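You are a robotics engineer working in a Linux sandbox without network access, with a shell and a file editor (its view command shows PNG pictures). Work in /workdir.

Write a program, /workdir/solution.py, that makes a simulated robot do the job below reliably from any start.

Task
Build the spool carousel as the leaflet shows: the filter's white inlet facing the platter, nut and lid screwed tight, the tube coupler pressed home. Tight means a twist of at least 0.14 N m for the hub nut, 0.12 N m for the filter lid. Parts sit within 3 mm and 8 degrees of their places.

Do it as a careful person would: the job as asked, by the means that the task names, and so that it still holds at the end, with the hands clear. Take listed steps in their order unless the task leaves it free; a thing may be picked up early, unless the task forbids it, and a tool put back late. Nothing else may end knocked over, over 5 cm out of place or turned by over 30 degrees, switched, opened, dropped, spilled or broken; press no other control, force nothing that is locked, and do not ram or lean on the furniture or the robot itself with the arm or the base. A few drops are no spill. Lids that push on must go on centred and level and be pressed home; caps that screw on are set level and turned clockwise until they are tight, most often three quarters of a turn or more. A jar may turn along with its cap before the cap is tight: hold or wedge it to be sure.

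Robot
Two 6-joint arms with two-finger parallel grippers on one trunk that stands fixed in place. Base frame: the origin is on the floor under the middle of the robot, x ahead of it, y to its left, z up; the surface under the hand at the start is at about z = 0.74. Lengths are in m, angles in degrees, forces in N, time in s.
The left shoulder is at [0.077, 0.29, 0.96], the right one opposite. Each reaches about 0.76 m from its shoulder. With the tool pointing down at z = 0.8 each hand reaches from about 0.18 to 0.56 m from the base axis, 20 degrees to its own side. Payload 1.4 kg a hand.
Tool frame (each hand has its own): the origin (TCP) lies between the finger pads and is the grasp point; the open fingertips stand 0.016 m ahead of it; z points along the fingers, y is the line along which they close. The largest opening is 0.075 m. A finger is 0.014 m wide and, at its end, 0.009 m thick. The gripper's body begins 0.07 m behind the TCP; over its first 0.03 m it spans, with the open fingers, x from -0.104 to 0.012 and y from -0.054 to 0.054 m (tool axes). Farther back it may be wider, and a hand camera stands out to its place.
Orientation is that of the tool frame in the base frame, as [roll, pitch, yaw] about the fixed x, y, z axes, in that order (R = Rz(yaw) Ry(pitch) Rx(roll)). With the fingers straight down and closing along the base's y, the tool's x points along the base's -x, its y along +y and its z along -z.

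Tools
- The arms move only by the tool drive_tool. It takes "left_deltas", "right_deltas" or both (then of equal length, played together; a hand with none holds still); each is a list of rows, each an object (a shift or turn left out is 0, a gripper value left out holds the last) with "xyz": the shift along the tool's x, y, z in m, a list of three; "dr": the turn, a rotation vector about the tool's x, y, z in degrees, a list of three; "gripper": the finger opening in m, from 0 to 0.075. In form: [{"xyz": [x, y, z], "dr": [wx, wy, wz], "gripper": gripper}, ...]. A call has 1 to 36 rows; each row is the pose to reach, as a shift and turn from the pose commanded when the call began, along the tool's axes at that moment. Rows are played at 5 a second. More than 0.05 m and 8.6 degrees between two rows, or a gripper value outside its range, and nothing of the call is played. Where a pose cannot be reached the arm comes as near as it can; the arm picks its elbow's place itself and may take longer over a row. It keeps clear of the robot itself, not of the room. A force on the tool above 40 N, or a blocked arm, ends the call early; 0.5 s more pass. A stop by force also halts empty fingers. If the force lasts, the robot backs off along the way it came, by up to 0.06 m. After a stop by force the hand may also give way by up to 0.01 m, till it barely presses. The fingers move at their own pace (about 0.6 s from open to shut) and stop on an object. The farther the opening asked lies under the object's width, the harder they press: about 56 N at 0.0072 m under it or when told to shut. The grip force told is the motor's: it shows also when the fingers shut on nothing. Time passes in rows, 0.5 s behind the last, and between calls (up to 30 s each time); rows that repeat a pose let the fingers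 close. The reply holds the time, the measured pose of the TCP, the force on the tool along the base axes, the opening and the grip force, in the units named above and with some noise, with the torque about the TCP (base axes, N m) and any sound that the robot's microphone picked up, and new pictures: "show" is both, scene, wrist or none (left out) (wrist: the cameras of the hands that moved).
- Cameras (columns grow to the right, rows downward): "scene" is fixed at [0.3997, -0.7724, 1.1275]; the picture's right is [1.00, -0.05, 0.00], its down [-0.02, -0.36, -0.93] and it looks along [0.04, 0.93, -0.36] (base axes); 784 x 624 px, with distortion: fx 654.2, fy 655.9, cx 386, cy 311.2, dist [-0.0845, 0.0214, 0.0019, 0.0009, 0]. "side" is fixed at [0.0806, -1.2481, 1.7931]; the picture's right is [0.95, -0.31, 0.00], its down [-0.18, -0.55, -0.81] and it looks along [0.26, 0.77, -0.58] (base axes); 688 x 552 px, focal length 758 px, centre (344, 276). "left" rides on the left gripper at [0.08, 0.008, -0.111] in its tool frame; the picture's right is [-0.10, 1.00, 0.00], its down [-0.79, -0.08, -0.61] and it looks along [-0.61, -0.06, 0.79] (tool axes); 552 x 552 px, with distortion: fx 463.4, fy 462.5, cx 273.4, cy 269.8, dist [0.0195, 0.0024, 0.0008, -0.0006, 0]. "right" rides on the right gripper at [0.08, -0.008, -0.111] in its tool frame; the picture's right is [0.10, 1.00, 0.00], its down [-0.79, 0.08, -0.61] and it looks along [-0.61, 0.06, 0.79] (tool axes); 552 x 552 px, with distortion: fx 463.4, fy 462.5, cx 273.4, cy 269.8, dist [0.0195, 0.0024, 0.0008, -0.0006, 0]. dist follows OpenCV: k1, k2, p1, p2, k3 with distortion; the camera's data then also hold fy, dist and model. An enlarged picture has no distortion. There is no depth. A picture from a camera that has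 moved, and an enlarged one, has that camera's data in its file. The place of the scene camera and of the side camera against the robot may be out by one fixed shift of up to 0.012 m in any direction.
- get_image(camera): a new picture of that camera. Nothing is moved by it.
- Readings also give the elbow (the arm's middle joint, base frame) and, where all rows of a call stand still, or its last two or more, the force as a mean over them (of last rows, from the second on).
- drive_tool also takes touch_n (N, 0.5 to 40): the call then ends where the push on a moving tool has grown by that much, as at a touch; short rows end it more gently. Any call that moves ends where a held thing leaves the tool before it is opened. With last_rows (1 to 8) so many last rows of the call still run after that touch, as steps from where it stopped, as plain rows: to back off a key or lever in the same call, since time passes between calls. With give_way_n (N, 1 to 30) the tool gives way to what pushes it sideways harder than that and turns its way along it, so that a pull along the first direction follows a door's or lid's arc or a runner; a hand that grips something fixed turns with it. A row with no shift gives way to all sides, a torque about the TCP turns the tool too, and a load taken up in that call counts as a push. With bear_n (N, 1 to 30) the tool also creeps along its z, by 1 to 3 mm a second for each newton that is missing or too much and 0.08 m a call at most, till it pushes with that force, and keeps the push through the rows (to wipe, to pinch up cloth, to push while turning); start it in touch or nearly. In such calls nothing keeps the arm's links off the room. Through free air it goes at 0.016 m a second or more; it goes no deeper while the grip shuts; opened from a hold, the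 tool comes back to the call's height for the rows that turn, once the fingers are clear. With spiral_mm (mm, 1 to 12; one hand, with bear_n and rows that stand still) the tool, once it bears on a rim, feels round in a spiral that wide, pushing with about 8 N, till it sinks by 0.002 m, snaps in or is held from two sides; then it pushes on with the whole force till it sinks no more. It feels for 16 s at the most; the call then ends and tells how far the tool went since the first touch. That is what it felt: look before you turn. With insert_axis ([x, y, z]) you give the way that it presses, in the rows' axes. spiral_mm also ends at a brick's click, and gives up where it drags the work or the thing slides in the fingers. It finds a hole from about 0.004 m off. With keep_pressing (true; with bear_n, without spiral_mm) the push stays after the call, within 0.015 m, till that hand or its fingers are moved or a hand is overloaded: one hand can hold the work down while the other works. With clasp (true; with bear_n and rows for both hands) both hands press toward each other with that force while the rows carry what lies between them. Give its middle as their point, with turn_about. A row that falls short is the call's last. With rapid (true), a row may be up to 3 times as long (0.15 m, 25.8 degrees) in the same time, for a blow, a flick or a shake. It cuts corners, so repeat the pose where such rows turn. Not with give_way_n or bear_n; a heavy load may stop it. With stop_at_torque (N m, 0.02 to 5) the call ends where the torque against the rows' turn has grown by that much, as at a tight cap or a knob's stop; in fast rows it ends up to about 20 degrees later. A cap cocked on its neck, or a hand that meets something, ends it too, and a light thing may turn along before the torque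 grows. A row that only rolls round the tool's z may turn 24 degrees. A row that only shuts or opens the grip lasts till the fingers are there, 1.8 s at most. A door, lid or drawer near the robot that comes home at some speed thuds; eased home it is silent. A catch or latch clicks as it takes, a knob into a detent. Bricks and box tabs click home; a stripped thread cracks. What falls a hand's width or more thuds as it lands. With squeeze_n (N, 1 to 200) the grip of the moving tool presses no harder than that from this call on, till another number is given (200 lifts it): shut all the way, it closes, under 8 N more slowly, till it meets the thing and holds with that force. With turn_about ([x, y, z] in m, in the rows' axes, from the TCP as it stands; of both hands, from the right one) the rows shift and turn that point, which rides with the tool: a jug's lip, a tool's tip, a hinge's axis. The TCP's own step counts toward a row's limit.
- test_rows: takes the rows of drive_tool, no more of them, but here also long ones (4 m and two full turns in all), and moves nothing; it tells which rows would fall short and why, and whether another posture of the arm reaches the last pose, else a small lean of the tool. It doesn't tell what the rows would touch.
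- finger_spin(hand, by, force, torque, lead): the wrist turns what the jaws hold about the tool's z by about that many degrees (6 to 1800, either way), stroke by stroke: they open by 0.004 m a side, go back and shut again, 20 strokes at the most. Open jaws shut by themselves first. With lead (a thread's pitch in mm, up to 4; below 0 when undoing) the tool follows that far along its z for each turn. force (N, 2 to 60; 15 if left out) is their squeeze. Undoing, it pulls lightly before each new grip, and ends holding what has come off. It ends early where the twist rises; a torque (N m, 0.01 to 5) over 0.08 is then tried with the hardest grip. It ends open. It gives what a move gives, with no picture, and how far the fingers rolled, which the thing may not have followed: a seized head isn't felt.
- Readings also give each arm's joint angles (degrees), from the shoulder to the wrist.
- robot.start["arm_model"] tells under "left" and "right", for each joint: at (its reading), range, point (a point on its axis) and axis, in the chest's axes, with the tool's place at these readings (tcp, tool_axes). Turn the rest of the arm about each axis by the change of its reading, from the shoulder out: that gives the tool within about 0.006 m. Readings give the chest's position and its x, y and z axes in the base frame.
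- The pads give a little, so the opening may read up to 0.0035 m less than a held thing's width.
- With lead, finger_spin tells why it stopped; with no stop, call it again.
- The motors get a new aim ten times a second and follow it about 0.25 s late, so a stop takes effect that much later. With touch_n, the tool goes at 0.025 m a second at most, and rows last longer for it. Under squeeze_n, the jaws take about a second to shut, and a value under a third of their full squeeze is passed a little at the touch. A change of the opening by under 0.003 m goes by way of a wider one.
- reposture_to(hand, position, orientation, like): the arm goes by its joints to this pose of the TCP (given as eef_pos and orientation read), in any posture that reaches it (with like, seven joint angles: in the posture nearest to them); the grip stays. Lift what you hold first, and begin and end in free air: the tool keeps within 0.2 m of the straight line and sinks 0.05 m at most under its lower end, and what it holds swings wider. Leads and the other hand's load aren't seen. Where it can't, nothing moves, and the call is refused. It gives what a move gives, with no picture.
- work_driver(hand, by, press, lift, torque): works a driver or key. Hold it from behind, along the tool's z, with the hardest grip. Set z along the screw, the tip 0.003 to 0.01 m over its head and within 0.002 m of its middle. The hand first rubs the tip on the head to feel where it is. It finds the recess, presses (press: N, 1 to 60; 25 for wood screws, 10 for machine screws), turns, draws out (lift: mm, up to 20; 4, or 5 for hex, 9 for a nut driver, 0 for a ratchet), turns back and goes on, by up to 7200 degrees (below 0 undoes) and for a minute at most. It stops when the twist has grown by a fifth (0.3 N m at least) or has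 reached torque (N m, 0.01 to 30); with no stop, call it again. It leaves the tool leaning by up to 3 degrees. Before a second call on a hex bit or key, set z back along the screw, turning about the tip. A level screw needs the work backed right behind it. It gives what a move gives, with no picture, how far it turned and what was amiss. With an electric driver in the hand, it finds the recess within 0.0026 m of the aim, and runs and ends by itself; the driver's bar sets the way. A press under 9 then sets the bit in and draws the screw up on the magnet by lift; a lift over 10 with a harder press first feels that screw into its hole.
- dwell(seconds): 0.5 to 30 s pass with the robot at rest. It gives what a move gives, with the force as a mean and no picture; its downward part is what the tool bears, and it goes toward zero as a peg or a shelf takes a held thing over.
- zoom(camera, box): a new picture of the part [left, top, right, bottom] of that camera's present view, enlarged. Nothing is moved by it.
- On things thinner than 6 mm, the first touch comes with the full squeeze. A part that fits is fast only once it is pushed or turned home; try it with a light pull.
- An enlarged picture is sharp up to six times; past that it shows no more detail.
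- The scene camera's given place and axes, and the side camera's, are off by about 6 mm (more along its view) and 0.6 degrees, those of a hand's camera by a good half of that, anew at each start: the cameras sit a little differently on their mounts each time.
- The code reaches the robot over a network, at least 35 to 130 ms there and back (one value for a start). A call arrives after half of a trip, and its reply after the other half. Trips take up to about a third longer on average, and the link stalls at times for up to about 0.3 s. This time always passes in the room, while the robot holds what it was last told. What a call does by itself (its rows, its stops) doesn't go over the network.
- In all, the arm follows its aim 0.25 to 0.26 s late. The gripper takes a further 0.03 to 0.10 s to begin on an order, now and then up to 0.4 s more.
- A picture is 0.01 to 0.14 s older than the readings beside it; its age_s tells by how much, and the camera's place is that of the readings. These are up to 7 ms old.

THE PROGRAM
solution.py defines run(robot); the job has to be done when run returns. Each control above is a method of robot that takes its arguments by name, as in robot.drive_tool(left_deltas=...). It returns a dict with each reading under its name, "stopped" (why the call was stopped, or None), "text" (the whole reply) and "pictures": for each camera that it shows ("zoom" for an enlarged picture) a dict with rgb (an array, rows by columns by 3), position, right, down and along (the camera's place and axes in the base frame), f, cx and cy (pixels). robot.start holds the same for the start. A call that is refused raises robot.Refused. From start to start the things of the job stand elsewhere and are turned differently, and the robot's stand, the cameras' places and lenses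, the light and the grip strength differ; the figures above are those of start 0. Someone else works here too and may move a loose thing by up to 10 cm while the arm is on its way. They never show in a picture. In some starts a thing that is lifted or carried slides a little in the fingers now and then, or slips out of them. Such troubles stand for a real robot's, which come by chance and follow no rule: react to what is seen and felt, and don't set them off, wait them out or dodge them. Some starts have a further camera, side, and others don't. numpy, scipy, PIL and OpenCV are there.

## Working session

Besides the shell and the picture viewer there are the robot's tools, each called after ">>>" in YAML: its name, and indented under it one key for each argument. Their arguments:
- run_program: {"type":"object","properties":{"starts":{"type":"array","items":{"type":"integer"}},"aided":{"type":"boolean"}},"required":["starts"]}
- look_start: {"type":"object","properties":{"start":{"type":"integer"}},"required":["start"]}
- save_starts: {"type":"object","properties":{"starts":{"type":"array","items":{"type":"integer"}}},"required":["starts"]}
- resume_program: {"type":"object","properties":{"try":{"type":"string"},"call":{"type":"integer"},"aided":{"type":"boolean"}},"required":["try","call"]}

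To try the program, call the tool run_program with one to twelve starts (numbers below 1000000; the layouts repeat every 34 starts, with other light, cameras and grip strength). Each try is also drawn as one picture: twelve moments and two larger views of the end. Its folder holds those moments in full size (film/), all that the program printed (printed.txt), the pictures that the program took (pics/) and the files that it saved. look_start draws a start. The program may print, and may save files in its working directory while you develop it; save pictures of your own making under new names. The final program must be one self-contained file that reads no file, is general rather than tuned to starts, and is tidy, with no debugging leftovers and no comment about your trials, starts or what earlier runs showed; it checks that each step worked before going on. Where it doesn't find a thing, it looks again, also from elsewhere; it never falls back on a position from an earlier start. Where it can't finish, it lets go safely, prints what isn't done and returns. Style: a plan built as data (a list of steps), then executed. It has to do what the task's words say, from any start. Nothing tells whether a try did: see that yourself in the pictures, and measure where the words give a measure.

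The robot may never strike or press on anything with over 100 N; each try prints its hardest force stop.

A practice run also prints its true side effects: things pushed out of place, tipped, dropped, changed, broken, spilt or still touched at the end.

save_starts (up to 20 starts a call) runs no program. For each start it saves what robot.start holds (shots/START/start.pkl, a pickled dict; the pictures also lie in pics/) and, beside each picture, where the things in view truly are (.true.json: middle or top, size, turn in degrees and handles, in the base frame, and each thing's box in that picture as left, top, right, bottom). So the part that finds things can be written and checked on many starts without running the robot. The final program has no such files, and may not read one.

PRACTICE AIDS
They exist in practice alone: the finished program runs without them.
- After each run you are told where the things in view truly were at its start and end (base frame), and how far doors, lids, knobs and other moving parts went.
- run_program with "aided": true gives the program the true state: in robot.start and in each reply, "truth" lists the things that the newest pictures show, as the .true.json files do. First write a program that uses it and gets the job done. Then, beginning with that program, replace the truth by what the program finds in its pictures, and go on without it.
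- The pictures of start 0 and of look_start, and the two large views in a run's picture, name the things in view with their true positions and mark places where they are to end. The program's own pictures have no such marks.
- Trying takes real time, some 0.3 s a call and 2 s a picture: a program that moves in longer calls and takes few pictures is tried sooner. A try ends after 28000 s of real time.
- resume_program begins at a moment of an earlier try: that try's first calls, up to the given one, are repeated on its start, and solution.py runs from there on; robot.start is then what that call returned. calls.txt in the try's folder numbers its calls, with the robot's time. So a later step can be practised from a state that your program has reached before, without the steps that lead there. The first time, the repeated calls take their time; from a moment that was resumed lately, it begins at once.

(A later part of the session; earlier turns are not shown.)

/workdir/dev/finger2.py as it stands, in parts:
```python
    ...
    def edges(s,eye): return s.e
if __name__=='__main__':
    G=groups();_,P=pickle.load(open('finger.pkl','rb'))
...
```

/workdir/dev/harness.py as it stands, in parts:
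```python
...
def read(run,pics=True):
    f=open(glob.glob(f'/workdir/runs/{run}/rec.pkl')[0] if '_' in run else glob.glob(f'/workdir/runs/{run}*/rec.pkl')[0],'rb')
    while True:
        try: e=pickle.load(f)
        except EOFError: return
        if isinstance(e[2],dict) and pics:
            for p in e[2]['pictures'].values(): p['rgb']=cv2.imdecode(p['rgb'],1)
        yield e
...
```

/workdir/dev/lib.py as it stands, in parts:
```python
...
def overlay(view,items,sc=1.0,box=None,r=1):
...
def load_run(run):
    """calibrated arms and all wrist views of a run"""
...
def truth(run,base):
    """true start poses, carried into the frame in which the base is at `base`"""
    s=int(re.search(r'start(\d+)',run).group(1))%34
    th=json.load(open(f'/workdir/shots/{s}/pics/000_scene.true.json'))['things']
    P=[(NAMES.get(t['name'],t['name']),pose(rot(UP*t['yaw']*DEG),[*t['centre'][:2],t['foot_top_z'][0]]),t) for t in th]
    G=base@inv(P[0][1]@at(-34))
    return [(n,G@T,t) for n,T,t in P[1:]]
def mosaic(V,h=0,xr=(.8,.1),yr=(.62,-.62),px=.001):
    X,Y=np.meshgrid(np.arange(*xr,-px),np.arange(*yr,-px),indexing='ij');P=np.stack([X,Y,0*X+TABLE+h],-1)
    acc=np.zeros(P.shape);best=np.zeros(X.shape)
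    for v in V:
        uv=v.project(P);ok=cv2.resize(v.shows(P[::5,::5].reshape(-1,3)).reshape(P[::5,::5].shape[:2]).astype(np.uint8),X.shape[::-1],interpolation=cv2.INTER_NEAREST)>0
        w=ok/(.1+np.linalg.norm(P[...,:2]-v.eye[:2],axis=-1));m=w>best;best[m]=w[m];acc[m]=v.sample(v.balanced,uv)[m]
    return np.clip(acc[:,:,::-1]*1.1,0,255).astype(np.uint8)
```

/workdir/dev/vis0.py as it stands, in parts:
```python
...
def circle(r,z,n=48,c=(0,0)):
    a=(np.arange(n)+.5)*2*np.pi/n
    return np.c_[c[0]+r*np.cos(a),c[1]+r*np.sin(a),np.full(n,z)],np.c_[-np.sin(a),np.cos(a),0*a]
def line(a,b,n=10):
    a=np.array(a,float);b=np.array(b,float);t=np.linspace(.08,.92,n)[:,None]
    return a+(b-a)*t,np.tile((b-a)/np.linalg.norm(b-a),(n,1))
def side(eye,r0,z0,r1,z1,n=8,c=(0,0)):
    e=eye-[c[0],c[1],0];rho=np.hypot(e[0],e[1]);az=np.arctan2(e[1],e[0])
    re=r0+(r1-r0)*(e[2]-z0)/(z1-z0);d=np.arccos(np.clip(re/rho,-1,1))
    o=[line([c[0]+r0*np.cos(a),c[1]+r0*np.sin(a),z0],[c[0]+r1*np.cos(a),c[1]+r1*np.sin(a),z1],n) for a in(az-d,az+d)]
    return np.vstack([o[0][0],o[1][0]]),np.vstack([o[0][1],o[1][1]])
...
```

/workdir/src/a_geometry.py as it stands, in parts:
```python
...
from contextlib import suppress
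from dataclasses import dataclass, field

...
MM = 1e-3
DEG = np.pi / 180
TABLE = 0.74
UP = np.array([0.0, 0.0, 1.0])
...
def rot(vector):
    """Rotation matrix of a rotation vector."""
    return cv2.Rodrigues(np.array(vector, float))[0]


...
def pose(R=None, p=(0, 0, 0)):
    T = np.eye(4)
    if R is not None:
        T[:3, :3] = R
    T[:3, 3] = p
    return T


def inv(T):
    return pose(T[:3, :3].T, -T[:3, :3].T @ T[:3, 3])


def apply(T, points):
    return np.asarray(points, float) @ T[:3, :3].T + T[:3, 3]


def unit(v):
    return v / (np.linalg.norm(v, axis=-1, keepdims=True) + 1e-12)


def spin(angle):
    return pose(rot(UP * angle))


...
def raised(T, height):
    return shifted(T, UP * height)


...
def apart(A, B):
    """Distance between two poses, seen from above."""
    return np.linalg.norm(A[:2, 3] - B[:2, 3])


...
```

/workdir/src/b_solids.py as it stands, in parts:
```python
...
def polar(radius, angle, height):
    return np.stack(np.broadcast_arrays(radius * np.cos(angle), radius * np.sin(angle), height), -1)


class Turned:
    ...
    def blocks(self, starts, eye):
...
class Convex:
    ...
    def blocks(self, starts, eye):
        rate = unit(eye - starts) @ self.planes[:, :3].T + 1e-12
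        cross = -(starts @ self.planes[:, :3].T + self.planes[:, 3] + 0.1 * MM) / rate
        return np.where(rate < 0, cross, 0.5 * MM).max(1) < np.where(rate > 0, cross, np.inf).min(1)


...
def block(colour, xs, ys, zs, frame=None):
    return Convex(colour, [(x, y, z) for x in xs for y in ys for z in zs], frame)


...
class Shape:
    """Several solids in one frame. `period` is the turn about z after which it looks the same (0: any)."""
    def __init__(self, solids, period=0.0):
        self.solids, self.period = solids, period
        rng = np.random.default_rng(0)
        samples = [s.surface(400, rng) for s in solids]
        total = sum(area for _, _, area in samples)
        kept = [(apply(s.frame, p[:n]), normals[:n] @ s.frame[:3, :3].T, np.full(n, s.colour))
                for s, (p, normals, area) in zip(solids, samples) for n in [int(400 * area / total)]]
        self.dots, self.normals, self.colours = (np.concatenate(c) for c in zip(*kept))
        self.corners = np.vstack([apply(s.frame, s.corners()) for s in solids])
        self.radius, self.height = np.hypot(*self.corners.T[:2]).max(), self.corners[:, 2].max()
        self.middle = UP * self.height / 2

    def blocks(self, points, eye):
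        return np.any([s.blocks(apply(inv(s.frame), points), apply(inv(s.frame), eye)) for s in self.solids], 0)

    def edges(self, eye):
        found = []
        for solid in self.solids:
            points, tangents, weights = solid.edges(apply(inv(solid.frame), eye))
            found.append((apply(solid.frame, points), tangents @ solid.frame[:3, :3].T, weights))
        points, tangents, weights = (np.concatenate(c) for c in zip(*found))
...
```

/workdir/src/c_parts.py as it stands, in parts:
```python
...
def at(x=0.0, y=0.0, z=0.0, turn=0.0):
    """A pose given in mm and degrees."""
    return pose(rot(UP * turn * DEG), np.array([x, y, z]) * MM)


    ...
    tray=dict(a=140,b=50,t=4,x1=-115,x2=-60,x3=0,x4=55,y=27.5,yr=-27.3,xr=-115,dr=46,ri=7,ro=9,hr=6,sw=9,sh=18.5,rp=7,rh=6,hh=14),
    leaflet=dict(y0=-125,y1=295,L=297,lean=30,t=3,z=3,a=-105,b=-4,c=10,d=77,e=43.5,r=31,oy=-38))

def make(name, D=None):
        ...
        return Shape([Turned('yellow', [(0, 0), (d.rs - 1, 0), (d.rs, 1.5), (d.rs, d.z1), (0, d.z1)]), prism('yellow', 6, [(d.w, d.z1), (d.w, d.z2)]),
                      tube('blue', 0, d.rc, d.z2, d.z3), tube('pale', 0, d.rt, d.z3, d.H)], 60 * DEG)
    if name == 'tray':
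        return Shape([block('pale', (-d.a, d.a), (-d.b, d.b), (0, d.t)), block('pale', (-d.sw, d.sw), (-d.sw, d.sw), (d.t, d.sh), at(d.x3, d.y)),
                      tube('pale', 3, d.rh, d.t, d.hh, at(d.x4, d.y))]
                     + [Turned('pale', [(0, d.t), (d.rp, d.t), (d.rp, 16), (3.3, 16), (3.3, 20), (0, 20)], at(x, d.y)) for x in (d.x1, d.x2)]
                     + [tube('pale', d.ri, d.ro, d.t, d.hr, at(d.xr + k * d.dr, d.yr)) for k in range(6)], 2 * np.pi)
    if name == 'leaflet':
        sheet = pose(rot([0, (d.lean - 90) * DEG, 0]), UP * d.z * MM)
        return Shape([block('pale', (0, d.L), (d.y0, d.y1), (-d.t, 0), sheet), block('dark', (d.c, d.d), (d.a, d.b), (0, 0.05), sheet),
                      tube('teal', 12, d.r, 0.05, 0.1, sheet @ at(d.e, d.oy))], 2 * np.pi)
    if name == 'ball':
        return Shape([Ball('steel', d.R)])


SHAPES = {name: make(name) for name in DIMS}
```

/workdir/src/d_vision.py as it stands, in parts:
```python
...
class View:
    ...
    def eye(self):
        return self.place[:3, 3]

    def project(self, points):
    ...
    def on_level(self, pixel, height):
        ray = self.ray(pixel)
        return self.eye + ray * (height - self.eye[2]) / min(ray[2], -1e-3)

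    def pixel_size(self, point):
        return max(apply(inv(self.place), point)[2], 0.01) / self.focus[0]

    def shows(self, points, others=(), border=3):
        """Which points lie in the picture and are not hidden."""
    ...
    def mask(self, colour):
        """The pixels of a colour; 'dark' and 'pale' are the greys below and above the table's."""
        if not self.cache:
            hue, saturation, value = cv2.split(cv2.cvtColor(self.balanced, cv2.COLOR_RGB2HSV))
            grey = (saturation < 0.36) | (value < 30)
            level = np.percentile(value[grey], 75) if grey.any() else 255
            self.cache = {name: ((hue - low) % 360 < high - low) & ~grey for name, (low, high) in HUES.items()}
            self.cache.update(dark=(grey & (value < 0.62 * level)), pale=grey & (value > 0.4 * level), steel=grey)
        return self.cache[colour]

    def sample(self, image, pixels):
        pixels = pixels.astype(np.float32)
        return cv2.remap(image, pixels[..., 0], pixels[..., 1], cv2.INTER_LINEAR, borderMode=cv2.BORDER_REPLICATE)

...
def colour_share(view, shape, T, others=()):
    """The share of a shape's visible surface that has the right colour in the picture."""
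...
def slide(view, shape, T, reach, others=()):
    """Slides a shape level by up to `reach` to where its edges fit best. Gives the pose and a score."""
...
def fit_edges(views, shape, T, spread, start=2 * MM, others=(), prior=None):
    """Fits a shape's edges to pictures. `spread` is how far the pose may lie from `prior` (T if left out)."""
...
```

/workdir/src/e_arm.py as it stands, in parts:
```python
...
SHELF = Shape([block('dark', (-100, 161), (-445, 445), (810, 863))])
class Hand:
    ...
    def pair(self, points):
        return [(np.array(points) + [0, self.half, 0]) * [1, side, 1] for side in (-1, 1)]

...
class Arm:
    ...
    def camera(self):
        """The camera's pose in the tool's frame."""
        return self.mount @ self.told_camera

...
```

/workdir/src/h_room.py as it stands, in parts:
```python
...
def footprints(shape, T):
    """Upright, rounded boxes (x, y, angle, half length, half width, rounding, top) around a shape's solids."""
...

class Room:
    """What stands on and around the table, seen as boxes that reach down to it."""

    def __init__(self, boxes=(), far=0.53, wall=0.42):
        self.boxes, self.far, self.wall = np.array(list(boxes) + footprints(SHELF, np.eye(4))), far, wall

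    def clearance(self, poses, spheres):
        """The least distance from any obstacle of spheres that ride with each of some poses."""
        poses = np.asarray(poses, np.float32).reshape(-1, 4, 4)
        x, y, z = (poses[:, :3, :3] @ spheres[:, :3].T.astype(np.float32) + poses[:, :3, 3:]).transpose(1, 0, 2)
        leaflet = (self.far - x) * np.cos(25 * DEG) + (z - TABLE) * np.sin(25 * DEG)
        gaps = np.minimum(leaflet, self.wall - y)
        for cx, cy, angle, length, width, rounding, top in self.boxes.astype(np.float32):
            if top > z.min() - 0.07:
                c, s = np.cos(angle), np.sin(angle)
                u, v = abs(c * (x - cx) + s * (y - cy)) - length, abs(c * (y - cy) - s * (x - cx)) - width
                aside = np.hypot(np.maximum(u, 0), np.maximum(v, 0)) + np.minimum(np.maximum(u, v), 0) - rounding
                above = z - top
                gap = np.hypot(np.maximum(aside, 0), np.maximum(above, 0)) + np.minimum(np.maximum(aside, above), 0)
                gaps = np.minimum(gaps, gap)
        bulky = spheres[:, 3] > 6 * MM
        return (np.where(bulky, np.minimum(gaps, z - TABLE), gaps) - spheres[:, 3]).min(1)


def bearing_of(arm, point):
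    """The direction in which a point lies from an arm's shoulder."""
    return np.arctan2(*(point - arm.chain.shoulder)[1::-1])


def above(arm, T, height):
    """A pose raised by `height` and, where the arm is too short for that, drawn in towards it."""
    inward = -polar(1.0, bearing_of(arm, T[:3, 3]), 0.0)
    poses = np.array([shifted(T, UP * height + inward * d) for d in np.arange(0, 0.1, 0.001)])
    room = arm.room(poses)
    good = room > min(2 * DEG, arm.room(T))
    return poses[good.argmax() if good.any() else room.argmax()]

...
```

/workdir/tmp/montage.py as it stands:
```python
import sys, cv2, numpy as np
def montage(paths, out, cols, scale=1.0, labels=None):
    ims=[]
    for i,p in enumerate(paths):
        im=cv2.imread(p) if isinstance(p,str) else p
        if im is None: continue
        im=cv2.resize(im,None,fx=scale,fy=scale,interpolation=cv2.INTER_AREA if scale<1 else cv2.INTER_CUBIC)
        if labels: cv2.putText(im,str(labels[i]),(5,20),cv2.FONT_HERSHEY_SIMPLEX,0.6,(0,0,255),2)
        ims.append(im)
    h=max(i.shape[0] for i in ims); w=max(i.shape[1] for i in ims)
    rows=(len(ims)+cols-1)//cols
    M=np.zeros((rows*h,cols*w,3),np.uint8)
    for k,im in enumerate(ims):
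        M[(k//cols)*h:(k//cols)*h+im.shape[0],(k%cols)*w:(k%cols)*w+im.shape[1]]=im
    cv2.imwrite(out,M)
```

View /workdir/tmp/a.png

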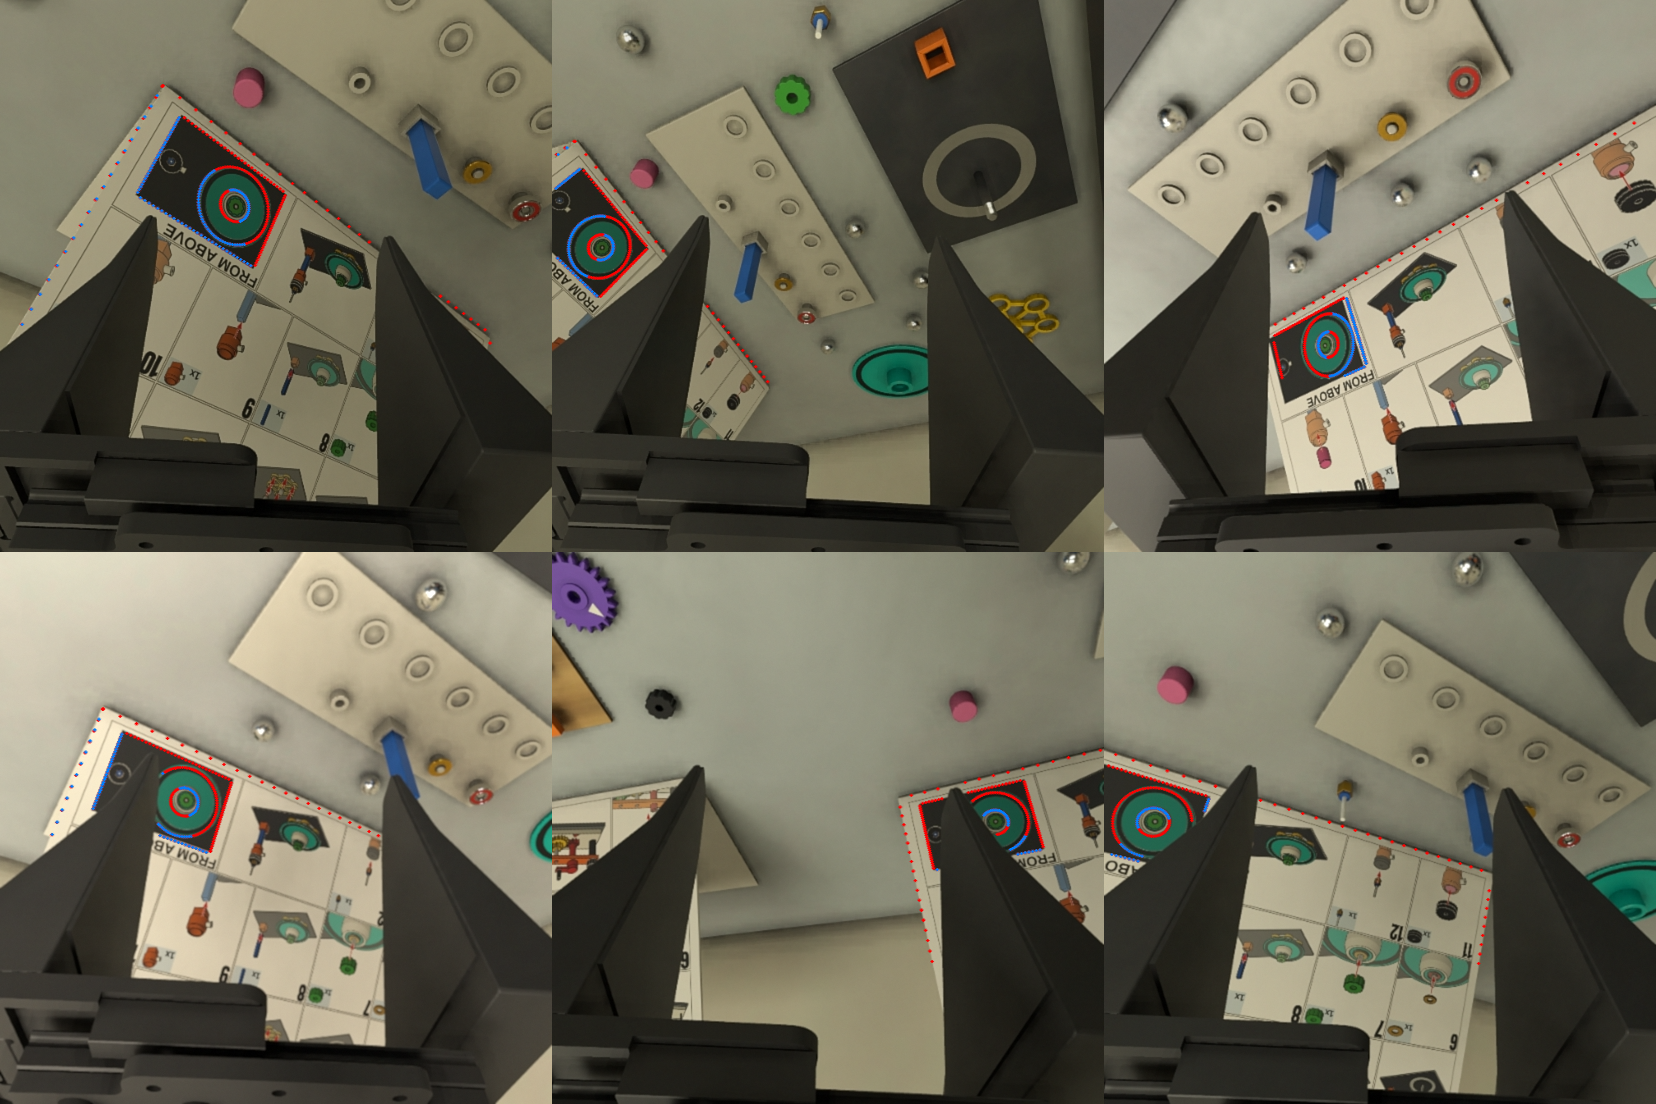

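```bash
cd /workdir && python3 - <<'E'
p=open('src/c_parts.py').read()
p=p.replace("leaflet=dict(y0=-125,y1=295,L=297,lean=30,t=3,z=3,a=-105,b=-4,c=10,d=77,e=43.5,r=31,oy=-38))","leaflet=dict(y0=-85,y1=334,L=297,lean=28.3,t=3,z=3.4,a=-65.3,b=34.9,c=11,d=79.7,e=45.8,r=29.5,oy=0))")
p=p.replace("UP * d.z * MM)\n        return Shape([block('pale', (0, d.L)","np.array([-21.7, 0, d.z]) * MM)\n        return Shape([block('pale', (0, d.L)")
open('src/c_parts.py','w').write(p)
p=open('src/b_solids.py').read()
p=p.replace("""        total = sum(area for _, _, area in samples)
""","""        self.area = sum(area for _, _, area in samples)
""").replace("int(400 * area / total)","int(400 * area / self.area)")
p=p.replace("""    def blocks(self, points, eye):
        return np.any([s.blocks(apply(inv(s.frame), points), apply(inv(s.frame), eye)) for s in self.solids], 0)
""","""    def blocks(self, points, eye):
        aside = np.linalg.norm(np.cross(unit(points - eye), self.middle - eye), axis=1)
        hit = aside < np.hypot(self.radius, self.height / 2)
        if hit.any():
            hit[hit] = np.any([s.blocks(apply(inv(s.frame), points[hit]), apply(inv(s.frame), eye))
                               for s in self.solids], 0)
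        return hit
""")
open('src/b_solids.py','w').write(p)
p=open('src/d_vision.py').read()
p=p.replace("""pale=grey & (value > 0.4 * level), steel=grey)""","""pale=grey & (value > 0.4 * level), steel=grey,
                              table=grey & (value > 0.62 * level), vivid=(saturation > 0.5) & (value > 70))""")
open('src/d_vision.py','w').write(p)
E
cat > src/g_finding.py <<'E'


# ---------------------------------------------------------------------------------------------
# Finding things
# ---------------------------------------------------------------------------------------------

BENCH = ((0.12, 0.80), (-0.58, 0.58))
ON_THE_LEVEL = [0.01, 0.01, 1.2 * MM, 0.6 * DEG, 0.6 * DEG, 20 * DEG]


@dataclass(eq=False)
class Thing:
    kind: str
    pose: np.ndarray

    @property
    def shape(self):
        return SHAPES[self.kind]

    @property
    def middle(self):
        return apply(self.pose, self.shape.middle)


def models(things, without=None):
    return [(t.shape, t.pose) for t in things if t is not without]


def on_bench(point):
    return all(low < value < high for value, (low, high) in zip(point, BENCH))


def level_grid(step, height=TABLE, bounds=BENCH):
    x, y = np.meshgrid(*(np.arange(*b, step) for b in bounds), indexing='ij')
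    return np.stack([x, y, np.full_like(x, height)], -1)


def blobs(view, colour, height, areas):
    """Where patches of a colour lie, taken to be at `height`, with an area in the given range."""
    mask = cv2.morphologyEx(view.mask(colour).astype(np.uint8), cv2.MORPH_CLOSE, np.ones((5, 5), np.uint8))
    _, _, stats, centres = cv2.connectedComponentsWithStats(mask)
    found = []
    for area, centre in zip(stats[1:, cv2.CC_STAT_AREA], centres[1:]):
        if area >= 8:
            point = view.on_level(centre, height)
            if areas[0] < area * view.pixel_size(point) ** 2 < areas[1] and on_bench(point):
                found.append(point)
    return found


def spots(view, spot, height):
    """Where a disc is brighter (or darker) than every part of a ring round it, and by how much."""
    cell = spot.disc / 2.5 if spot.disc < 8 else 2.0
    far = np.array([view.eye[:2] - 0.3, view.eye[:2] + 0.3]).T
    grid = level_grid(cell * MM, height, [np.clip(f, *b) for f, b in zip(far, BENCH)])
    if min(grid.shape[:2]) < 2:
        return []
    flat = spot.sign * view.sample(view.image.mean(2), view.project(grid))
    reach = int(spot.ring[1] / cell)
    x, y = np.mgrid[-reach:reach + 1, -reach:reach + 1] * cell
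    radius, sector = np.hypot(x, y), np.round(np.arctan2(y, x) * 4 / np.pi) % 8
    areas = [radius < spot.disc] + [(radius >= spot.ring[0]) & (radius <= spot.ring[1]) & (sector == k) for k in range(8)]
    disc, *ring = (cv2.filter2D(flat, -1, (area / area.sum()).astype(np.float32)) for area in areas)
    contrast = disc - np.max(ring, 0)
    peaks = (contrast > spot.least) & (contrast == cv2.dilate(contrast, np.ones((reach | 1,) * 2, np.uint8)))
    return list(zip(grid[peaks], contrast[peaks]))


def hints(view, kind, rest, others):
    """Poses, one for each hint in a picture, in which a part may lie in the manner of `rest`."""
    shape, cue = SHAPES[kind], KINDS[kind].cue
    if isinstance(cue, Spot):
        mark = apply(rest, UP * cue.height * MM)
        points = [point for point, _ in spots(view, cue, TABLE + mark[2])]
    else:
        coloured = shape.colours == cue
        mark, area = apply(rest, shape.dots[coloured].mean(0)), shape.area * coloured.mean()
        points = blobs(view, cue, TABLE + mark[2], (0.05 * area, 0.75 * area))
    points = [p for p in points if view.shows(p[None] + UP * 0.002, others).all()]
    return [(pose(p=[*p[:2], TABLE]), pose(p=[*-mark[:2], 0]) @ rest) for p in points]


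def clearest(views, shape, T, others):
    """The pictures that show a good part of a shape, with the one that shows it best first."""
    dots = apply(T, shape.dots[::8])
    shown = [(view.shows(dots, others).mean(), view.pixel_size(dots.mean(0)), view) for view in views]
    shown = [(share / size, view) for share, size, view in shown if share > (0.1 if shape.radius > 0.1 else 0.4)]
    return [view for merit, view in sorted(shown, key=lambda pair: -pair[0]) if merit > 0.45 * max(shown, key=lambda pair: pair[0])[0]]


def spill(view, shape, T, colour, others):
    """The share of the table just round a shape that has the shape's colour."""
    middle = apply(T, shape.middle)
    reach = np.linalg.norm((apply(T, shape.corners) - middle)[:, :2], axis=1).max()
    ring = middle + polar(reach + 5 * MM, np.arange(24) * 15 * DEG, 0.0)
    u, v = view.project(ring[view.shows(ring, others + [(shape, T)])]).round().astype(int).T
    return view.mask(colour)[v, u].sum() / (len(u) + 1)


def judge(views, kind, T, others, spread=ON_THE_LEVEL, start=3 * MM):
    """Fits a part to the pictures that show it. Gives the pose and a score, which is about 1 for a true find."""
    shape, cue = SHAPES[kind], KINDS[kind].cue
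    fit = fit_edges(views, shape, T, spread, start, others)
    colours = [colour_share(view, shape, fit.pose, others)
               - (isinstance(cue, str) and spill(view, shape, fit.pose, cue, others)) for view in views]
    return fit.pose, (fit.share + 0.2) * np.mean(colours)


def turns_of(kind, rest):
    """The turns about the vertical that a part resting in some manner may have."""
    period = SHAPES[kind].period if rest[2, 2] > 0.9 else 2 * np.pi
    if kind == 'leaflet':
        return np.arange(-16, 17, 4) * DEG
    return np.arange(0, period, min(period / 3, 15 * DEG)) if period else [0.0]


def search(views, kind, things):
    """Every (score, pose) at which the pictures may show a part of some kind, the best first."""
    shape, others, tried, found = SHAPES[kind], models(things), [], []
    for rest in KINDS[kind].rests:
        tried = [apply(T, shape.middle) for score, T in found if score > 0.75]
        for view in views:
            for place, offset in hints(view, kind, rest, others):
                middle = apply(place @ offset, shape.middle)
                if any(np.linalg.norm(middle - other) < 0.012 for other in tried):
                    continue
                tried.append(middle)
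                place = raised(place, floor_under(middle, things) - TABLE) if rest[2, 3] == 0 else place
                guesses = [slide(view, shape, place @ spin(turn) @ offset, 0.012, others) for turn in turns_of(kind, rest)]
                T = max(guesses, key=lambda g: g[1] * colour_share(view, shape, g[0], others))[0]
                showing = clearest(views, shape, T, others)[:4]
                if showing and colour_share(view, shape, T, others) > 0.5:
                    found.append(judge(showing, kind, T, others)[::-1])
    return sorted(found, key=lambda pair: -pair[0])


def floor_under(point, things):
    """The height of the table, or of the plate that lies on it, under a point."""
    for thing in things:
        if thing.kind in ('base', 'tray'):
            plate = thing.shape.solids[0].points
            local = apply(inv(thing.pose), point)
            if ((local > plate.min(0)) & (local < plate.max(0)))[:2].all():
                return thing.pose[2, 3] + plate[:, 2].max()
    return TABLE


def search_balls(views, things):
    """Every (score, pose) at which the pictures may show a ball; its outline is too faint, so its glint is used."""
    glint, others, marks = KINDS['ball'].cue, models(things), []
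    for view in views:
        for point, contrast in spots(view, glint, TABLE + glint.height * MM):
            floor = floor_under(point, things)
            point = view.on_level(view.project(point), floor + glint.height * MM)
            around = point + polar(0.007, np.arange(8) * 45 * DEG, 0.0)
            u, v = view.project(around[view.shows(around, others)]).round().astype(int).T
            if view.mask('steel')[v, u].sum() >= 6 and view.shows(point[None], others).all():
                marks.append((contrast, point))
    found = []
    while marks:
        first = max(marks, key=lambda mark: mark[0])[1]
        group = [mark for mark in marks if np.linalg.norm(mark[1] - first) < 0.012]
        marks = [mark for mark in marks if np.linalg.norm(mark[1] - first) >= 0.012]
        T = pose(p=np.mean([point for _, point in group], 0) - UP * glint.height * MM)
        chances = max(len(clearest(views, SHAPES['ball'], T, others)), len(group))
        found.append((sum(min(contrast / 30, 1) for contrast, _ in group) / (chances + 0.5), T))
    return sorted(found, key=lambda pair: -pair[0])


def search_tray(views, things):
    """Every (score, pose) at which the tray may lie, going by the parts that it holds."""
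    held = [(TRAY_SEATS[t.kind][:3, 3], t.pose[:3, 3]) for t in things if t.kind in TRAY_SEATS]
    found, others = [], models(things)
    for (seat, point), (other_seat, other) in combinations(held, 2):
        T = pose(p=[*point[:2], TABLE]) @ spin(np.angle(complex(*(other - point)[:2]) / complex(*(other_seat - seat)[:2])))
        T = T @ pose(p=[*-seat[:2], 0])
        fit = fit_edges(clearest(views, SHAPES['tray'], T, others)[:5], SHAPES['tray'], T, ON_THE_LEVEL, 4 * MM, others)
        found.append((fit.share + 0.3, fit.pose))
    return sorted(found, key=lambda pair: -pair[0])


def find_base(view, others=lambda T: ()):
    """Searches a picture for the base by its orange socket, allowing for an uncalibrated camera."""
    shape, best = SHAPES['base'], None
    loose = [0.03] * 3 + [4 * DEG] * 3
    for point in blobs(view, 'orange', TABLE + 0.016, (120e-6, 1400e-6)):
        guesses = [pose(rot(UP * a), [*point[:2], TABLE]) @ at(-120) for a in np.arange(0, 360, 7.5) * DEG]
        shares = [colour_share(view, shape, T, others(T)) for T in guesses]
        for i in np.argsort(shares)[::-1][:3]:
            if shares[i] > 0.55:
                T = slide(view, shape, guesses[i], 0.012, others(guesses[i]))[0]
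                for start in (10 * MM, 3 * MM):
                    fit = fit_edges([view], shape, T, loose, start, others(T))
                    T = fit.pose
                if fit.share > 0.55 and fit.seen > 120 and (best is None or fit.share > best.share):
                    best = fit
    return best


def find_wall(views):
    """How far to the left the table's grey gives way to the wall's warmer tint."""
    grid = level_grid(0.004, bounds=((0.32, 0.72), (0.34, 0.70)))[::3]
    rise, count = np.zeros(grid.shape[1] - 8), np.zeros(grid.shape[1] - 8)
    for view in views:
        red, _, blue = np.moveaxis(view.sample(view.image, view.project(grid)), -1, 0)
        tint = np.where(view.shows(grid.reshape(-1, 3)).reshape(red.shape), (red - blue) / (red + blue + 1), np.nan)
        steps = np.clip(tint[:, 8:] - tint[:, :-8], -0.02, 0.02)
        rise, count = rise + np.nansum(steps, 0), count + np.isfinite(steps).sum(0)
    return grid[0, np.convolve(rise / (count + 5), np.ones(7), 'same').argmax() + 4, 1]


def find_clutter(views, things):
    """Boxes round the coloured things that are not of the kit: where no picture shows the bare table."""
    step, heights = 0.005, TABLE + np.arange(0.005, 0.09, 0.01)
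    cells = np.stack([level_grid(step, height) for height in heights])
    vivid, bare = np.zeros(cells.shape[:3]), np.zeros(cells.shape[:3], bool)
    for view in views:
        pixels = view.project(cells)
        inside = ((pixels > 0) & (pixels < view.size - 1)).all(-1)
        u, v = pixels[inside].round().astype(int).T
        vivid[inside] += view.mask('vivid')[v, u]
        bare[inside] |= view.mask('table')[v, u]
    solid = (vivid >= 2) & ~bare
    known = Room([box for t in things for box in footprints(t.shape, t.pose)], wall=1.0).distance(cells[0] - UP * 0.004)
    _, labels = cv2.connectedComponents((solid[:2].any(0) & (known > 0.01)).astype(np.uint8))
    boxes = []
    for patch in (labels == k for k in range(1, labels.max() + 1)):
        if patch.sum() >= 4:
            centre, size, angle = cv2.minAreaRect(cells[0][patch][:, :2].astype(np.float32))
            top = heights[solid[:, patch].any(1)].max() + 0.01
            boxes.append((*centre, angle * DEG, size[0] / 2, size[1] / 2, step, top))
    return boxes
E
sed -i 's/^from dataclasses import dataclass, field/from dataclasses import dataclass, field\nfrom itertools import combinations/' src/a_geometry.py
cat >> src/c_parts.py <<'E'
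TRAY_SEATS = {'bearing': at(-115, 27.5, 16), 'washer': at(-60, 27.5, 16), 'post': at(0, 27.5, 6)}


def lying(radius, roll=0.0):
    """The pose of a part that has fallen on its side."""
    return at(z=radius) @ pose(rot([0, np.pi / 2, 0])) @ at(turn=roll)


@dataclass(frozen=True)
class Spot:
    """How a grey part shows from above: a disc, at some height, that is brighter (sign 1) or darker than a ring."""
    height: float
    disc: float
    ring: tuple
    sign: int
    least: float


@dataclass(frozen=True)
class Kind:
    """How to find and hold a part.

    cue: the colour or the Spot that gives it away; rests: the poses in which it may lie;
    width and tips: where the fingers take it, as its width and their ends' height in mm.
    """
    cue: object
    rests: tuple = (at(),)
    width: float = 0.0
    tips: float = 0.0


KINDS = {
    'leaflet': Kind('teal'),
    'platter': Kind('teal', width=33.6, tips=10),
    'cage': Kind('yellow', width=22, tips=6.5),
    'post': Kind('blue', (at(z=6), lying(6)), width=12, tips=58),
    'bearing': Kind('red', (at(z=16), at()), width=22, tips=2),
    'washer': Kind('yellow', (at(z=16), at()), width=20, tips=-2.5),
    'tray': Kind('pale'),
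    'housing': Kind('orange', (at(), lying(16, 90), lying(16, 0), lying(16, -90)), width=32, tips=16),
    'nut': Kind('green', width=27, tips=3),
    'felt': Kind('pink', (at(), lying(10)), width=20, tips=10),
    'coupler': Kind('yellow', (at(), lying(6)), width=12, tips=8),
    'adapter': Kind(Spot(22, 14, (18, 21), -1, 15), width=51, tips=3),
    'lid': Kind(Spot(10, 14, (22, 26), -1, 25), width=34.5, tips=3),
    'ball': Kind(Spot(13, 2.5, (6, 10), 1, 8), width=19, tips=3),
}
E
python3 - <<'E'
p=open('/workdir/src/h_room.py').read()
a=p.index('class Room:');b=p.index('def bearing_of')
p=p[:a]+'''class Room:
    """What stands on and around the table: boxes that reach down to it, the leaning leaflet and the wall."""

    def __init__(self, boxes=(), leaflet=None, wall=0.42):
        self.boxes, self.leaflet, self.wall = np.array(list(boxes) + footprints(SHELF, np.eye(4))), leaflet, wall

    def distance(self, points):
        """How far points are from the nearest obstacle; distances over 0.1 may come out too large."""
        x, y, z = np.moveaxis(points, -1, 0)
        gaps = self.wall - y
        if self.leaflet is not None:
            sheet = SHAPES['leaflet'].solids[0]
            up, along, ahead = np.moveaxis(apply(inv(self.leaflet @ sheet.frame), points), -1, 0)
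            low, high = sheet.points.min(0), sheet.points.max(0)
            gaps = np.minimum(gaps, np.maximum.reduce([ahead, up - high[0], along - high[1], low[1] - along]))
        low, high = np.array([x.min(), y.min(), z.min()]) - 0.1, np.array([x.max(), y.max()]) + 0.1
        for cx, cy, angle, length, width, rounding, top in self.boxes.astype(points.dtype):
            reach = np.hypot(length, width) + rounding
            if top > low[2] and low[0] - reach < cx < high[0] + reach and low[1] - reach < cy < high[1] + reach:
                c, s = np.cos(angle), np.sin(angle)
                u, v = abs(c * (x - cx) + s * (y - cy)) - length, abs(c * (y - cy) - s * (x - cx)) - width
                aside = np.hypot(np.maximum(u, 0), np.maximum(v, 0)) + np.minimum(np.maximum(u, v), 0) - rounding
                above = z - top
                gap = np.hypot(np.maximum(aside, 0), np.maximum(above, 0)) + np.minimum(np.maximum(aside, above), 0)
                gaps = np.minimum(gaps, gap)
        return gaps

    def clearance(self, poses, spheres):
        """The least distance from any obstacle of spheres that ride with each of some poses."""
        poses = np.asarray(poses, np.float32).reshape(-1, 4, 4)
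        points = spheres[:, :3].astype(np.float32) @ poses[:, :3, :3].transpose(0, 2, 1) + poses[:, None, :3, 3]
        gaps, bulky = self.distance(points), spheres[:, 3] > 6 * MM
        return (np.where(bulky, np.minimum(gaps, points[..., 2] - TABLE), gaps) - spheres[:, 3]).min(1)


'''+p[b:]
open('/workdir/src/h_room.py','w').write(p)
E
cat > dev/det1.py <<'E'
from lib import *
import sys
def stock(run,verbose=True):
    out,A,V=load_run(run);tr=truth(run,out['base']);S=[v for i,v in V.items() if i<22];things=[Thing('base',out['base'])];txt=[run];t0=time.time()
    for k in KINDS:
        t=time.time();F=search_balls(S,things) if k=='ball' else search_tray(S,things) if k=='tray' else search(S,k,things);n=6 if k=='ball' else 1;s=[]
        keep=[]
        for sc,T in F:
            if any(np.linalg.norm(apply(T,SHAPES[k].middle)-apply(U,SHAPES[k].middle))<.015 for _,U in keep): continue
            keep.append((sc,T))
        for j,(sc,T) in enumerate(keep[:n+1]):
            m=apply(T,SHAPES[k].middle);d=[np.linalg.norm((apply(U,SHAPES[k].middle)-m)[:2])/MM for nm,U,_ in tr if nm==k]
            s.append(('|' if j==n else '')+'%.2f'%sc+('L' if T[2,2]<.9 else '')+('(%.0f)'%min(d) if d and j<n and min(d)>4 else ''))
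            if j<n: things.append(Thing(k,T))
        txt.append(k[:4]+' '+' '.join(s)+(' [%.0fs]'%(time.time()-t) if time.time()-t>2.5 else '')+';')
    wall=find_wall(S);cl=find_clutter(S,things)
    print(' '.join(txt),'wall %.3f'%wall,'t %.0f'%(time.time()-t0),flush=True)
    im=mosaic(S);px=lambda p:(int((.62-p[1])*1000),int((.8-p[0])*1000))
    for t in things:
        for b in footprints(t.shape,t.pose): drawbox(im,b,px,(0,0,255))
    for b in cl: drawbox(im,b,px,(255,0,0));cv2.putText(im,'%d'%((b[6]-TABLE)*1000),px(b),0,.6,(0,0,0),2)
    cv2.line(im,px((0,wall)),px((1,wall)),(255,0,255),1)
    cv2.imwrite(f'/workdir/tmp/det_{run}.png',im)
def drawbox(im,b,px,c):
    cx,cy,a,l,w,r,top=b
    if l==0: cv2.circle(im,px((cx,cy)),int(r*1000),c,1,cv2.LINE_AA);return
    P=apply(pose(rot(UP*a),[cx,cy,0]),[[l+r,w+r,0],[-l-r,w+r,0],[-l-r,-w-r,0],[l+r,-w-r,0]]);cv2.polylines(im,[np.array([px(p) for p in P])],True,c,1,cv2.LINE_AA)
if __name__=='__main__':
    for run in sys.argv[1:]: stock(run)
E
cd dev && (python3 det1.py 013_start0 013_start2 013_start3 013_start4 012_start1 > ../tmp/o1.txt 2>&1 & python3 det1.py 013_start5 013_start6 013_start7 013_start8 012_start27 > ../tmp/o2.txt 2>&1; wait); cat ../tmp/o1.txt ../tmp/o2.txt
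```

```text
013_start0 leaf 0.42 |0.35 [3s]; plat 0.63; cage 0.43 |0.16 [3s]; post 0.60 |0.14L [3s]; bear 0.44(661) |0.42; wash 0.74 |0.30; tray 0.80 |0.39; hous 0.44 |0.20 [18s]; nut 0.44 |0.09; felt 0.67; coup 0.47 |0.27L [9s]; adap 0.57 |0.34 [19s]; lid 0.53 |0.25 [5s]; ball 0.77 0.67 0.67 0.67(269) 0.57(287) 0.57 |0.55 [10s]; wall 0.488 t 80
013_start2 leaf 0.63 |0.36 [3s]; plat 0.60 |0.08; cage 0.51 |0.13 [4s]; post 0.56 |0.11L [3s]; bear 0.40(652) |0.36; wash 0.15(19); tray 0.42 |0.40; hous 0.41(6) |0.19L [27s]; nut 0.75 |0.06; felt 0.42L; coup 0.37 |0.34L [11s]; adap 0.76 |0.36 [17s]; lid 0.65 |0.33 [5s]; ball 0.86 0.72(5) 0.67 0.66(346) 0.59(146) 0.57(6) |0.51 [7s]; wall 0.488 t 85
013_start3 leaf 0.54 |0.42 [3s]; plat 0.67; cage 1.10 [3s]; post 0.62 |0.09 [4s]; bear 0.38 |0.36 [3s]; wash 0.51(788) |0.51 [4s]; tray 0.72 |0.41; hous 0.32 |0.21 [21s]; nut 0.42 |0.08; felt 0.55; coup 0.42L |0.27 [16s]; adap 0.75 |0.38 [18s]; lid 0.79 |0.57 [6s]; ball 0.92(4) 0.86(5) 0.85 0.80(379) 0.73(371) 0.67(4) |0.67 [7s]; wall 0.584 t 91
013_start4 leaf 0.74 |0.34 [3s]; plat 0.72; cage 0.52 |0.18 [4s]; post 0.21L(34) |0.16 [3s]; bear 0.40 |0.39 [3s]; wash 0.66 |0.31 [3s]; tray 0.64; hous 0.60 |0.24L [15s]; nut 0.48 |0.05; felt 0.84; coup 0.62 |0.38L [7s]; adap 0.81 |0.41 [10s]; lid 0.70 |0.43 [4s]; ball 0.86(5) 0.67(6) 0.57 0.57(5) 0.57(99) 0.45(89) |0.44 [5s]; wall 0.580 t 61
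012_start1 leaf 0.44 |0.31; plat 0.52; cage 0.55 |0.11 [3s]; post 0.31(10) |0.19L; bear 0.38 |0.31; wash 0.30 |0.18; tray 0.56; hous 0.24L(292) |0.21L [20s]; nut 0.45 |0.04; felt 0.35; coup 0.32 |0.09L [12s]; adap 0.60 |0.36 [18s]; lid 0.62 |0.37 [4s]; ball 0.86(4) 0.86 0.80(5) 0.67(7) 0.63(78) 0.62(122) |0.56 [7s]; wall 0.496 t 76
013_start5 leaf 0.68 |0.31 [3s]; plat 0.67; cage 0.54 |0.10 [4s]; post 0.16L(44) |0.15 [4s]; bear 0.45 |0.38 [3s]; wash 0.68 |0.28 [3s]; tray 0.73 |0.41; hous 0.61(5) |0.26L [26s]; nut 0.55 |0.10; felt 0.76; coup 0.63 |0.31L [10s]; adap 0.75 |0.42 [16s]; lid 0.82 |0.26 [5s]; ball 0.80 0.73 0.67 0.67 0.57 0.57(113) |0.55 [7s]; wall 0.588 t 87
013_start6 leaf 0.55 |0.34 [4s]; plat 0.58 |0.19; cage 0.50 |0.15; post 0.18L(43) |0.18 [5s]; bear 0.41 |0.37 [3s]; wash 0.56 |0.30; tray 0.69; hous 0.59(4) |0.20L [20s]; nut 0.47(5) |0.06; felt 0.72; coup 0.49 |0.30L [9s]; adap 0.70 |0.40 [23s]; lid 0.61 |0.29 [7s]; ball 0.89 0.67 0.61(55) 0.57(291) 0.55 0.55 |0.55 [9s]; wall 0.536 t 92
013_start7 leaf 0.40 |0.32 [4s]; plat 0.59(6) |0.10; cage 0.44(5) |0.07 [3s]; post 0.41 |0.11L [3s]; bear 0.37(678) |0.34; wash 0.65 |0.07; tray 0.75 |0.40; hous 0.49(6) |0.21L [18s]; nut 0.64 |0.10; felt 0.81L; coup 0.33 |0.15L; adap 0.67 |0.33 [21s]; lid 0.57 |0.43 [5s]; ball 0.92 0.75(397) 0.67 0.65 0.57(8) 0.57(403) |0.57 [8s]; wall 0.492 t 71
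013_start8 leaf 0.61 |0.36 [3s]; plat 0.41 |0.11; cage 0.49 |0.12 [4s]; post 0.24(9) |0.22L [3s]; bear 0.34(754) |0.33 [4s]; wash 0.39 |0.36 [3s]; tray 0.43 |0.42; hous 0.50(6) |0.24 [17s]; nut 0.61 |0.02; felt 0.41L; coup 0.57 |0.36L [8s]; adap 0.72 |0.35 [14s]; lid 0.63 |0.20 [4s]; ball 0.86(8) 0.50(268) 0.47(239) 0.46(4) 0.45(290) 0.44(4) |0.44 [6s]; wall 0.596 t 68
012_start27 leaf 0.58 |0.34 [3s]; plat 0.61(4) |0.15; cage 0.42; post 0.18L(33) |0.17 [3s]; bear 0.39 |0.37; wash 0.45(6) |0.26; tray 0.68; hous 0.67(5) |0.21 [7s]; nut 0.44 |0.09; felt 0.23L(10); coup 0.23 |0.16L; adap 0.73 |0.39 [19s]; lid 0.74 |0.45 [5s]; ball 0.73 0.73 0.73 0.67 0.67 0.64(102) |0.62 [8s]; wall 0.440 t 57
```

```bash
cd /workdir && cat > dev/det2.py <<'E'
from lib import *
import sys
ims=[];R={}
for run in ['013_start3','013_start5','012_start27']:
    out,A,V=load_run(run);tr=truth(run,out['base']);S=[v for i,v in V.items() if i<22];row=[]
    for n,T,t in tr:
        if n=='ball': continue
        sh=SHAPES[n];k=0
        for v in clearest(S,sh,T,[]):
            U,sc=slide(v,sh,T,.012);f=fit_edges([v],sh,U,ON_THE_LEVEL,2*MM);cs=colour_share(v,sh,f.pose)
            R.setdefault(n,[]).append('%.2f/%.2f/%.2f/%.0f'%(sc,f.share,cs,apart(f.pose,T)/MM))
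            if k==0: row.append(overlay(v,[(sh,f.pose)],6,(apply(f.pose,sh.middle),max(sh.radius,sh.height/2)*1.4,200),2));k=1
    ims+=(row+[row[0]*0]*9)[:9]
for n in R: print(n,' '.join(R[n]))
montage(ims,'/workdir/tmp/a.png',9)
E
cd dev && python3 det2.py
```

```text
cage 0.82/0.91/1.00/1 0.80/0.88/1.00/1 0.79/0.93/1.00/2 0.78/0.92/1.00/1 0.78/0.88/1.00/2 0.81/0.84/1.00/3 0.82/0.81/1.00/3
platter 0.83/0.74/0.95/0 0.79/0.75/0.99/0 0.83/0.83/0.92/1 0.77/0.78/0.92/1 0.86/0.77/0.97/1 0.83/0.81/0.97/1 0.84/0.82/0.94/1 0.84/0.74/0.98/5 0.85/0.77/0.95/5 0.79/0.84/0.87/2 0.83/0.79/0.95/3
bearing 0.73/0.59/0.60/2 0.74/0.61/0.61/2 0.31/0.33/0.73/20 0.53/0.70/0.60/0 0.73/0.68/0.63/1 0.76/0.62/0.63/1 0.67/0.73/0.64/1 0.35/0.30/0.73/24 0.75/0.60/0.64/5 0.61/0.58/0.61/2 0.73/0.66/0.63/4 0.63/0.78/0.65/3 0.36/0.81/0.63/1
adapter 0.64/0.73/1.00/3 0.66/0.76/0.90/2 0.63/0.80/0.90/0 0.80/0.73/1.00/2 0.53/0.39/0.73/5 0.70/0.83/1.00/4 0.73/0.75/0.94/2 0.60/0.77/0.80/2 0.76/0.78/0.95/2 0.71/0.83/0.93/1 0.63/0.79/0.74/3
washer 0.74/0.57/0.94/1 0.75/0.62/0.94/1 0.60/0.48/0.92/1 0.51/0.48/0.77/6 0.56/0.48/0.85/2 0.74/0.71/0.89/0 0.74/0.82/0.93/1 0.55/0.47/0.81/1 0.55/0.56/0.86/3 0.40/0.68/0.75/2 0.78/0.50/0.99/6 0.69/0.45/0.95/2 0.67/0.56/0.93/3 0.62/0.53/0.93/3 0.59/0.54/0.90/2
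post 0.66/0.68/0.91/5 0.63/0.79/0.89/1 0.68/0.73/0.90/6 0.65/0.81/0.89/1 0.80/0.84/0.99/12 0.68/0.86/0.88/20 0.69/0.83/0.89/10 0.63/0.71/0.87/2 0.68/0.72/0.90/9 0.72/0.80/0.85/10 0.67/0.79/0.85/8 0.70/0.81/0.83/2 0.67/0.81/0.84/5
housing 0.70/0.52/0.98/4 0.64/0.45/0.97/2 0.61/0.43/0.97/4 0.67/0.39/0.95/5 0.66/0.51/0.95/6 0.63/0.56/1.00/6 0.65/0.47/0.99/6 0.58/0.64/0.96/5 0.64/0.65/0.85/5 0.63/0.52/0.82/4
felt 0.70/0.63/0.90/3 0.59/0.66/0.90/2 0.74/0.70/0.80/2 0.64/0.93/0.99/1 0.70/0.72/0.98/2 0.71/0.68/1.00/1 0.72/0.63/0.97/2 0.76/0.75/0.94/1 0.76/0.91/1.00/2 0.74/0.64/0.99/3 0.71/0.76/1.00/4 0.73/0.64/0.85/10 0.68/0.65/0.98/2 0.68/0.77/0.94/3 0.70/0.74/0.86/6
nut 0.57/0.53/0.91/2 0.54/0.43/0.96/6 0.60/0.53/0.95/3 0.63/0.53/0.88/1 0.48/0.37/0.96/2 0.51/0.49/0.93/2 0.60/0.59/0.93/3 0.62/0.52/0.95/1 0.63/0.75/0.94/2 0.57/0.58/0.95/2 0.48/0.53/0.95/1 0.47/0.51/0.90/1 0.49/0.44/0.92/3 0.60/0.50/0.83/4 0.40/0.44/0.89/1
```

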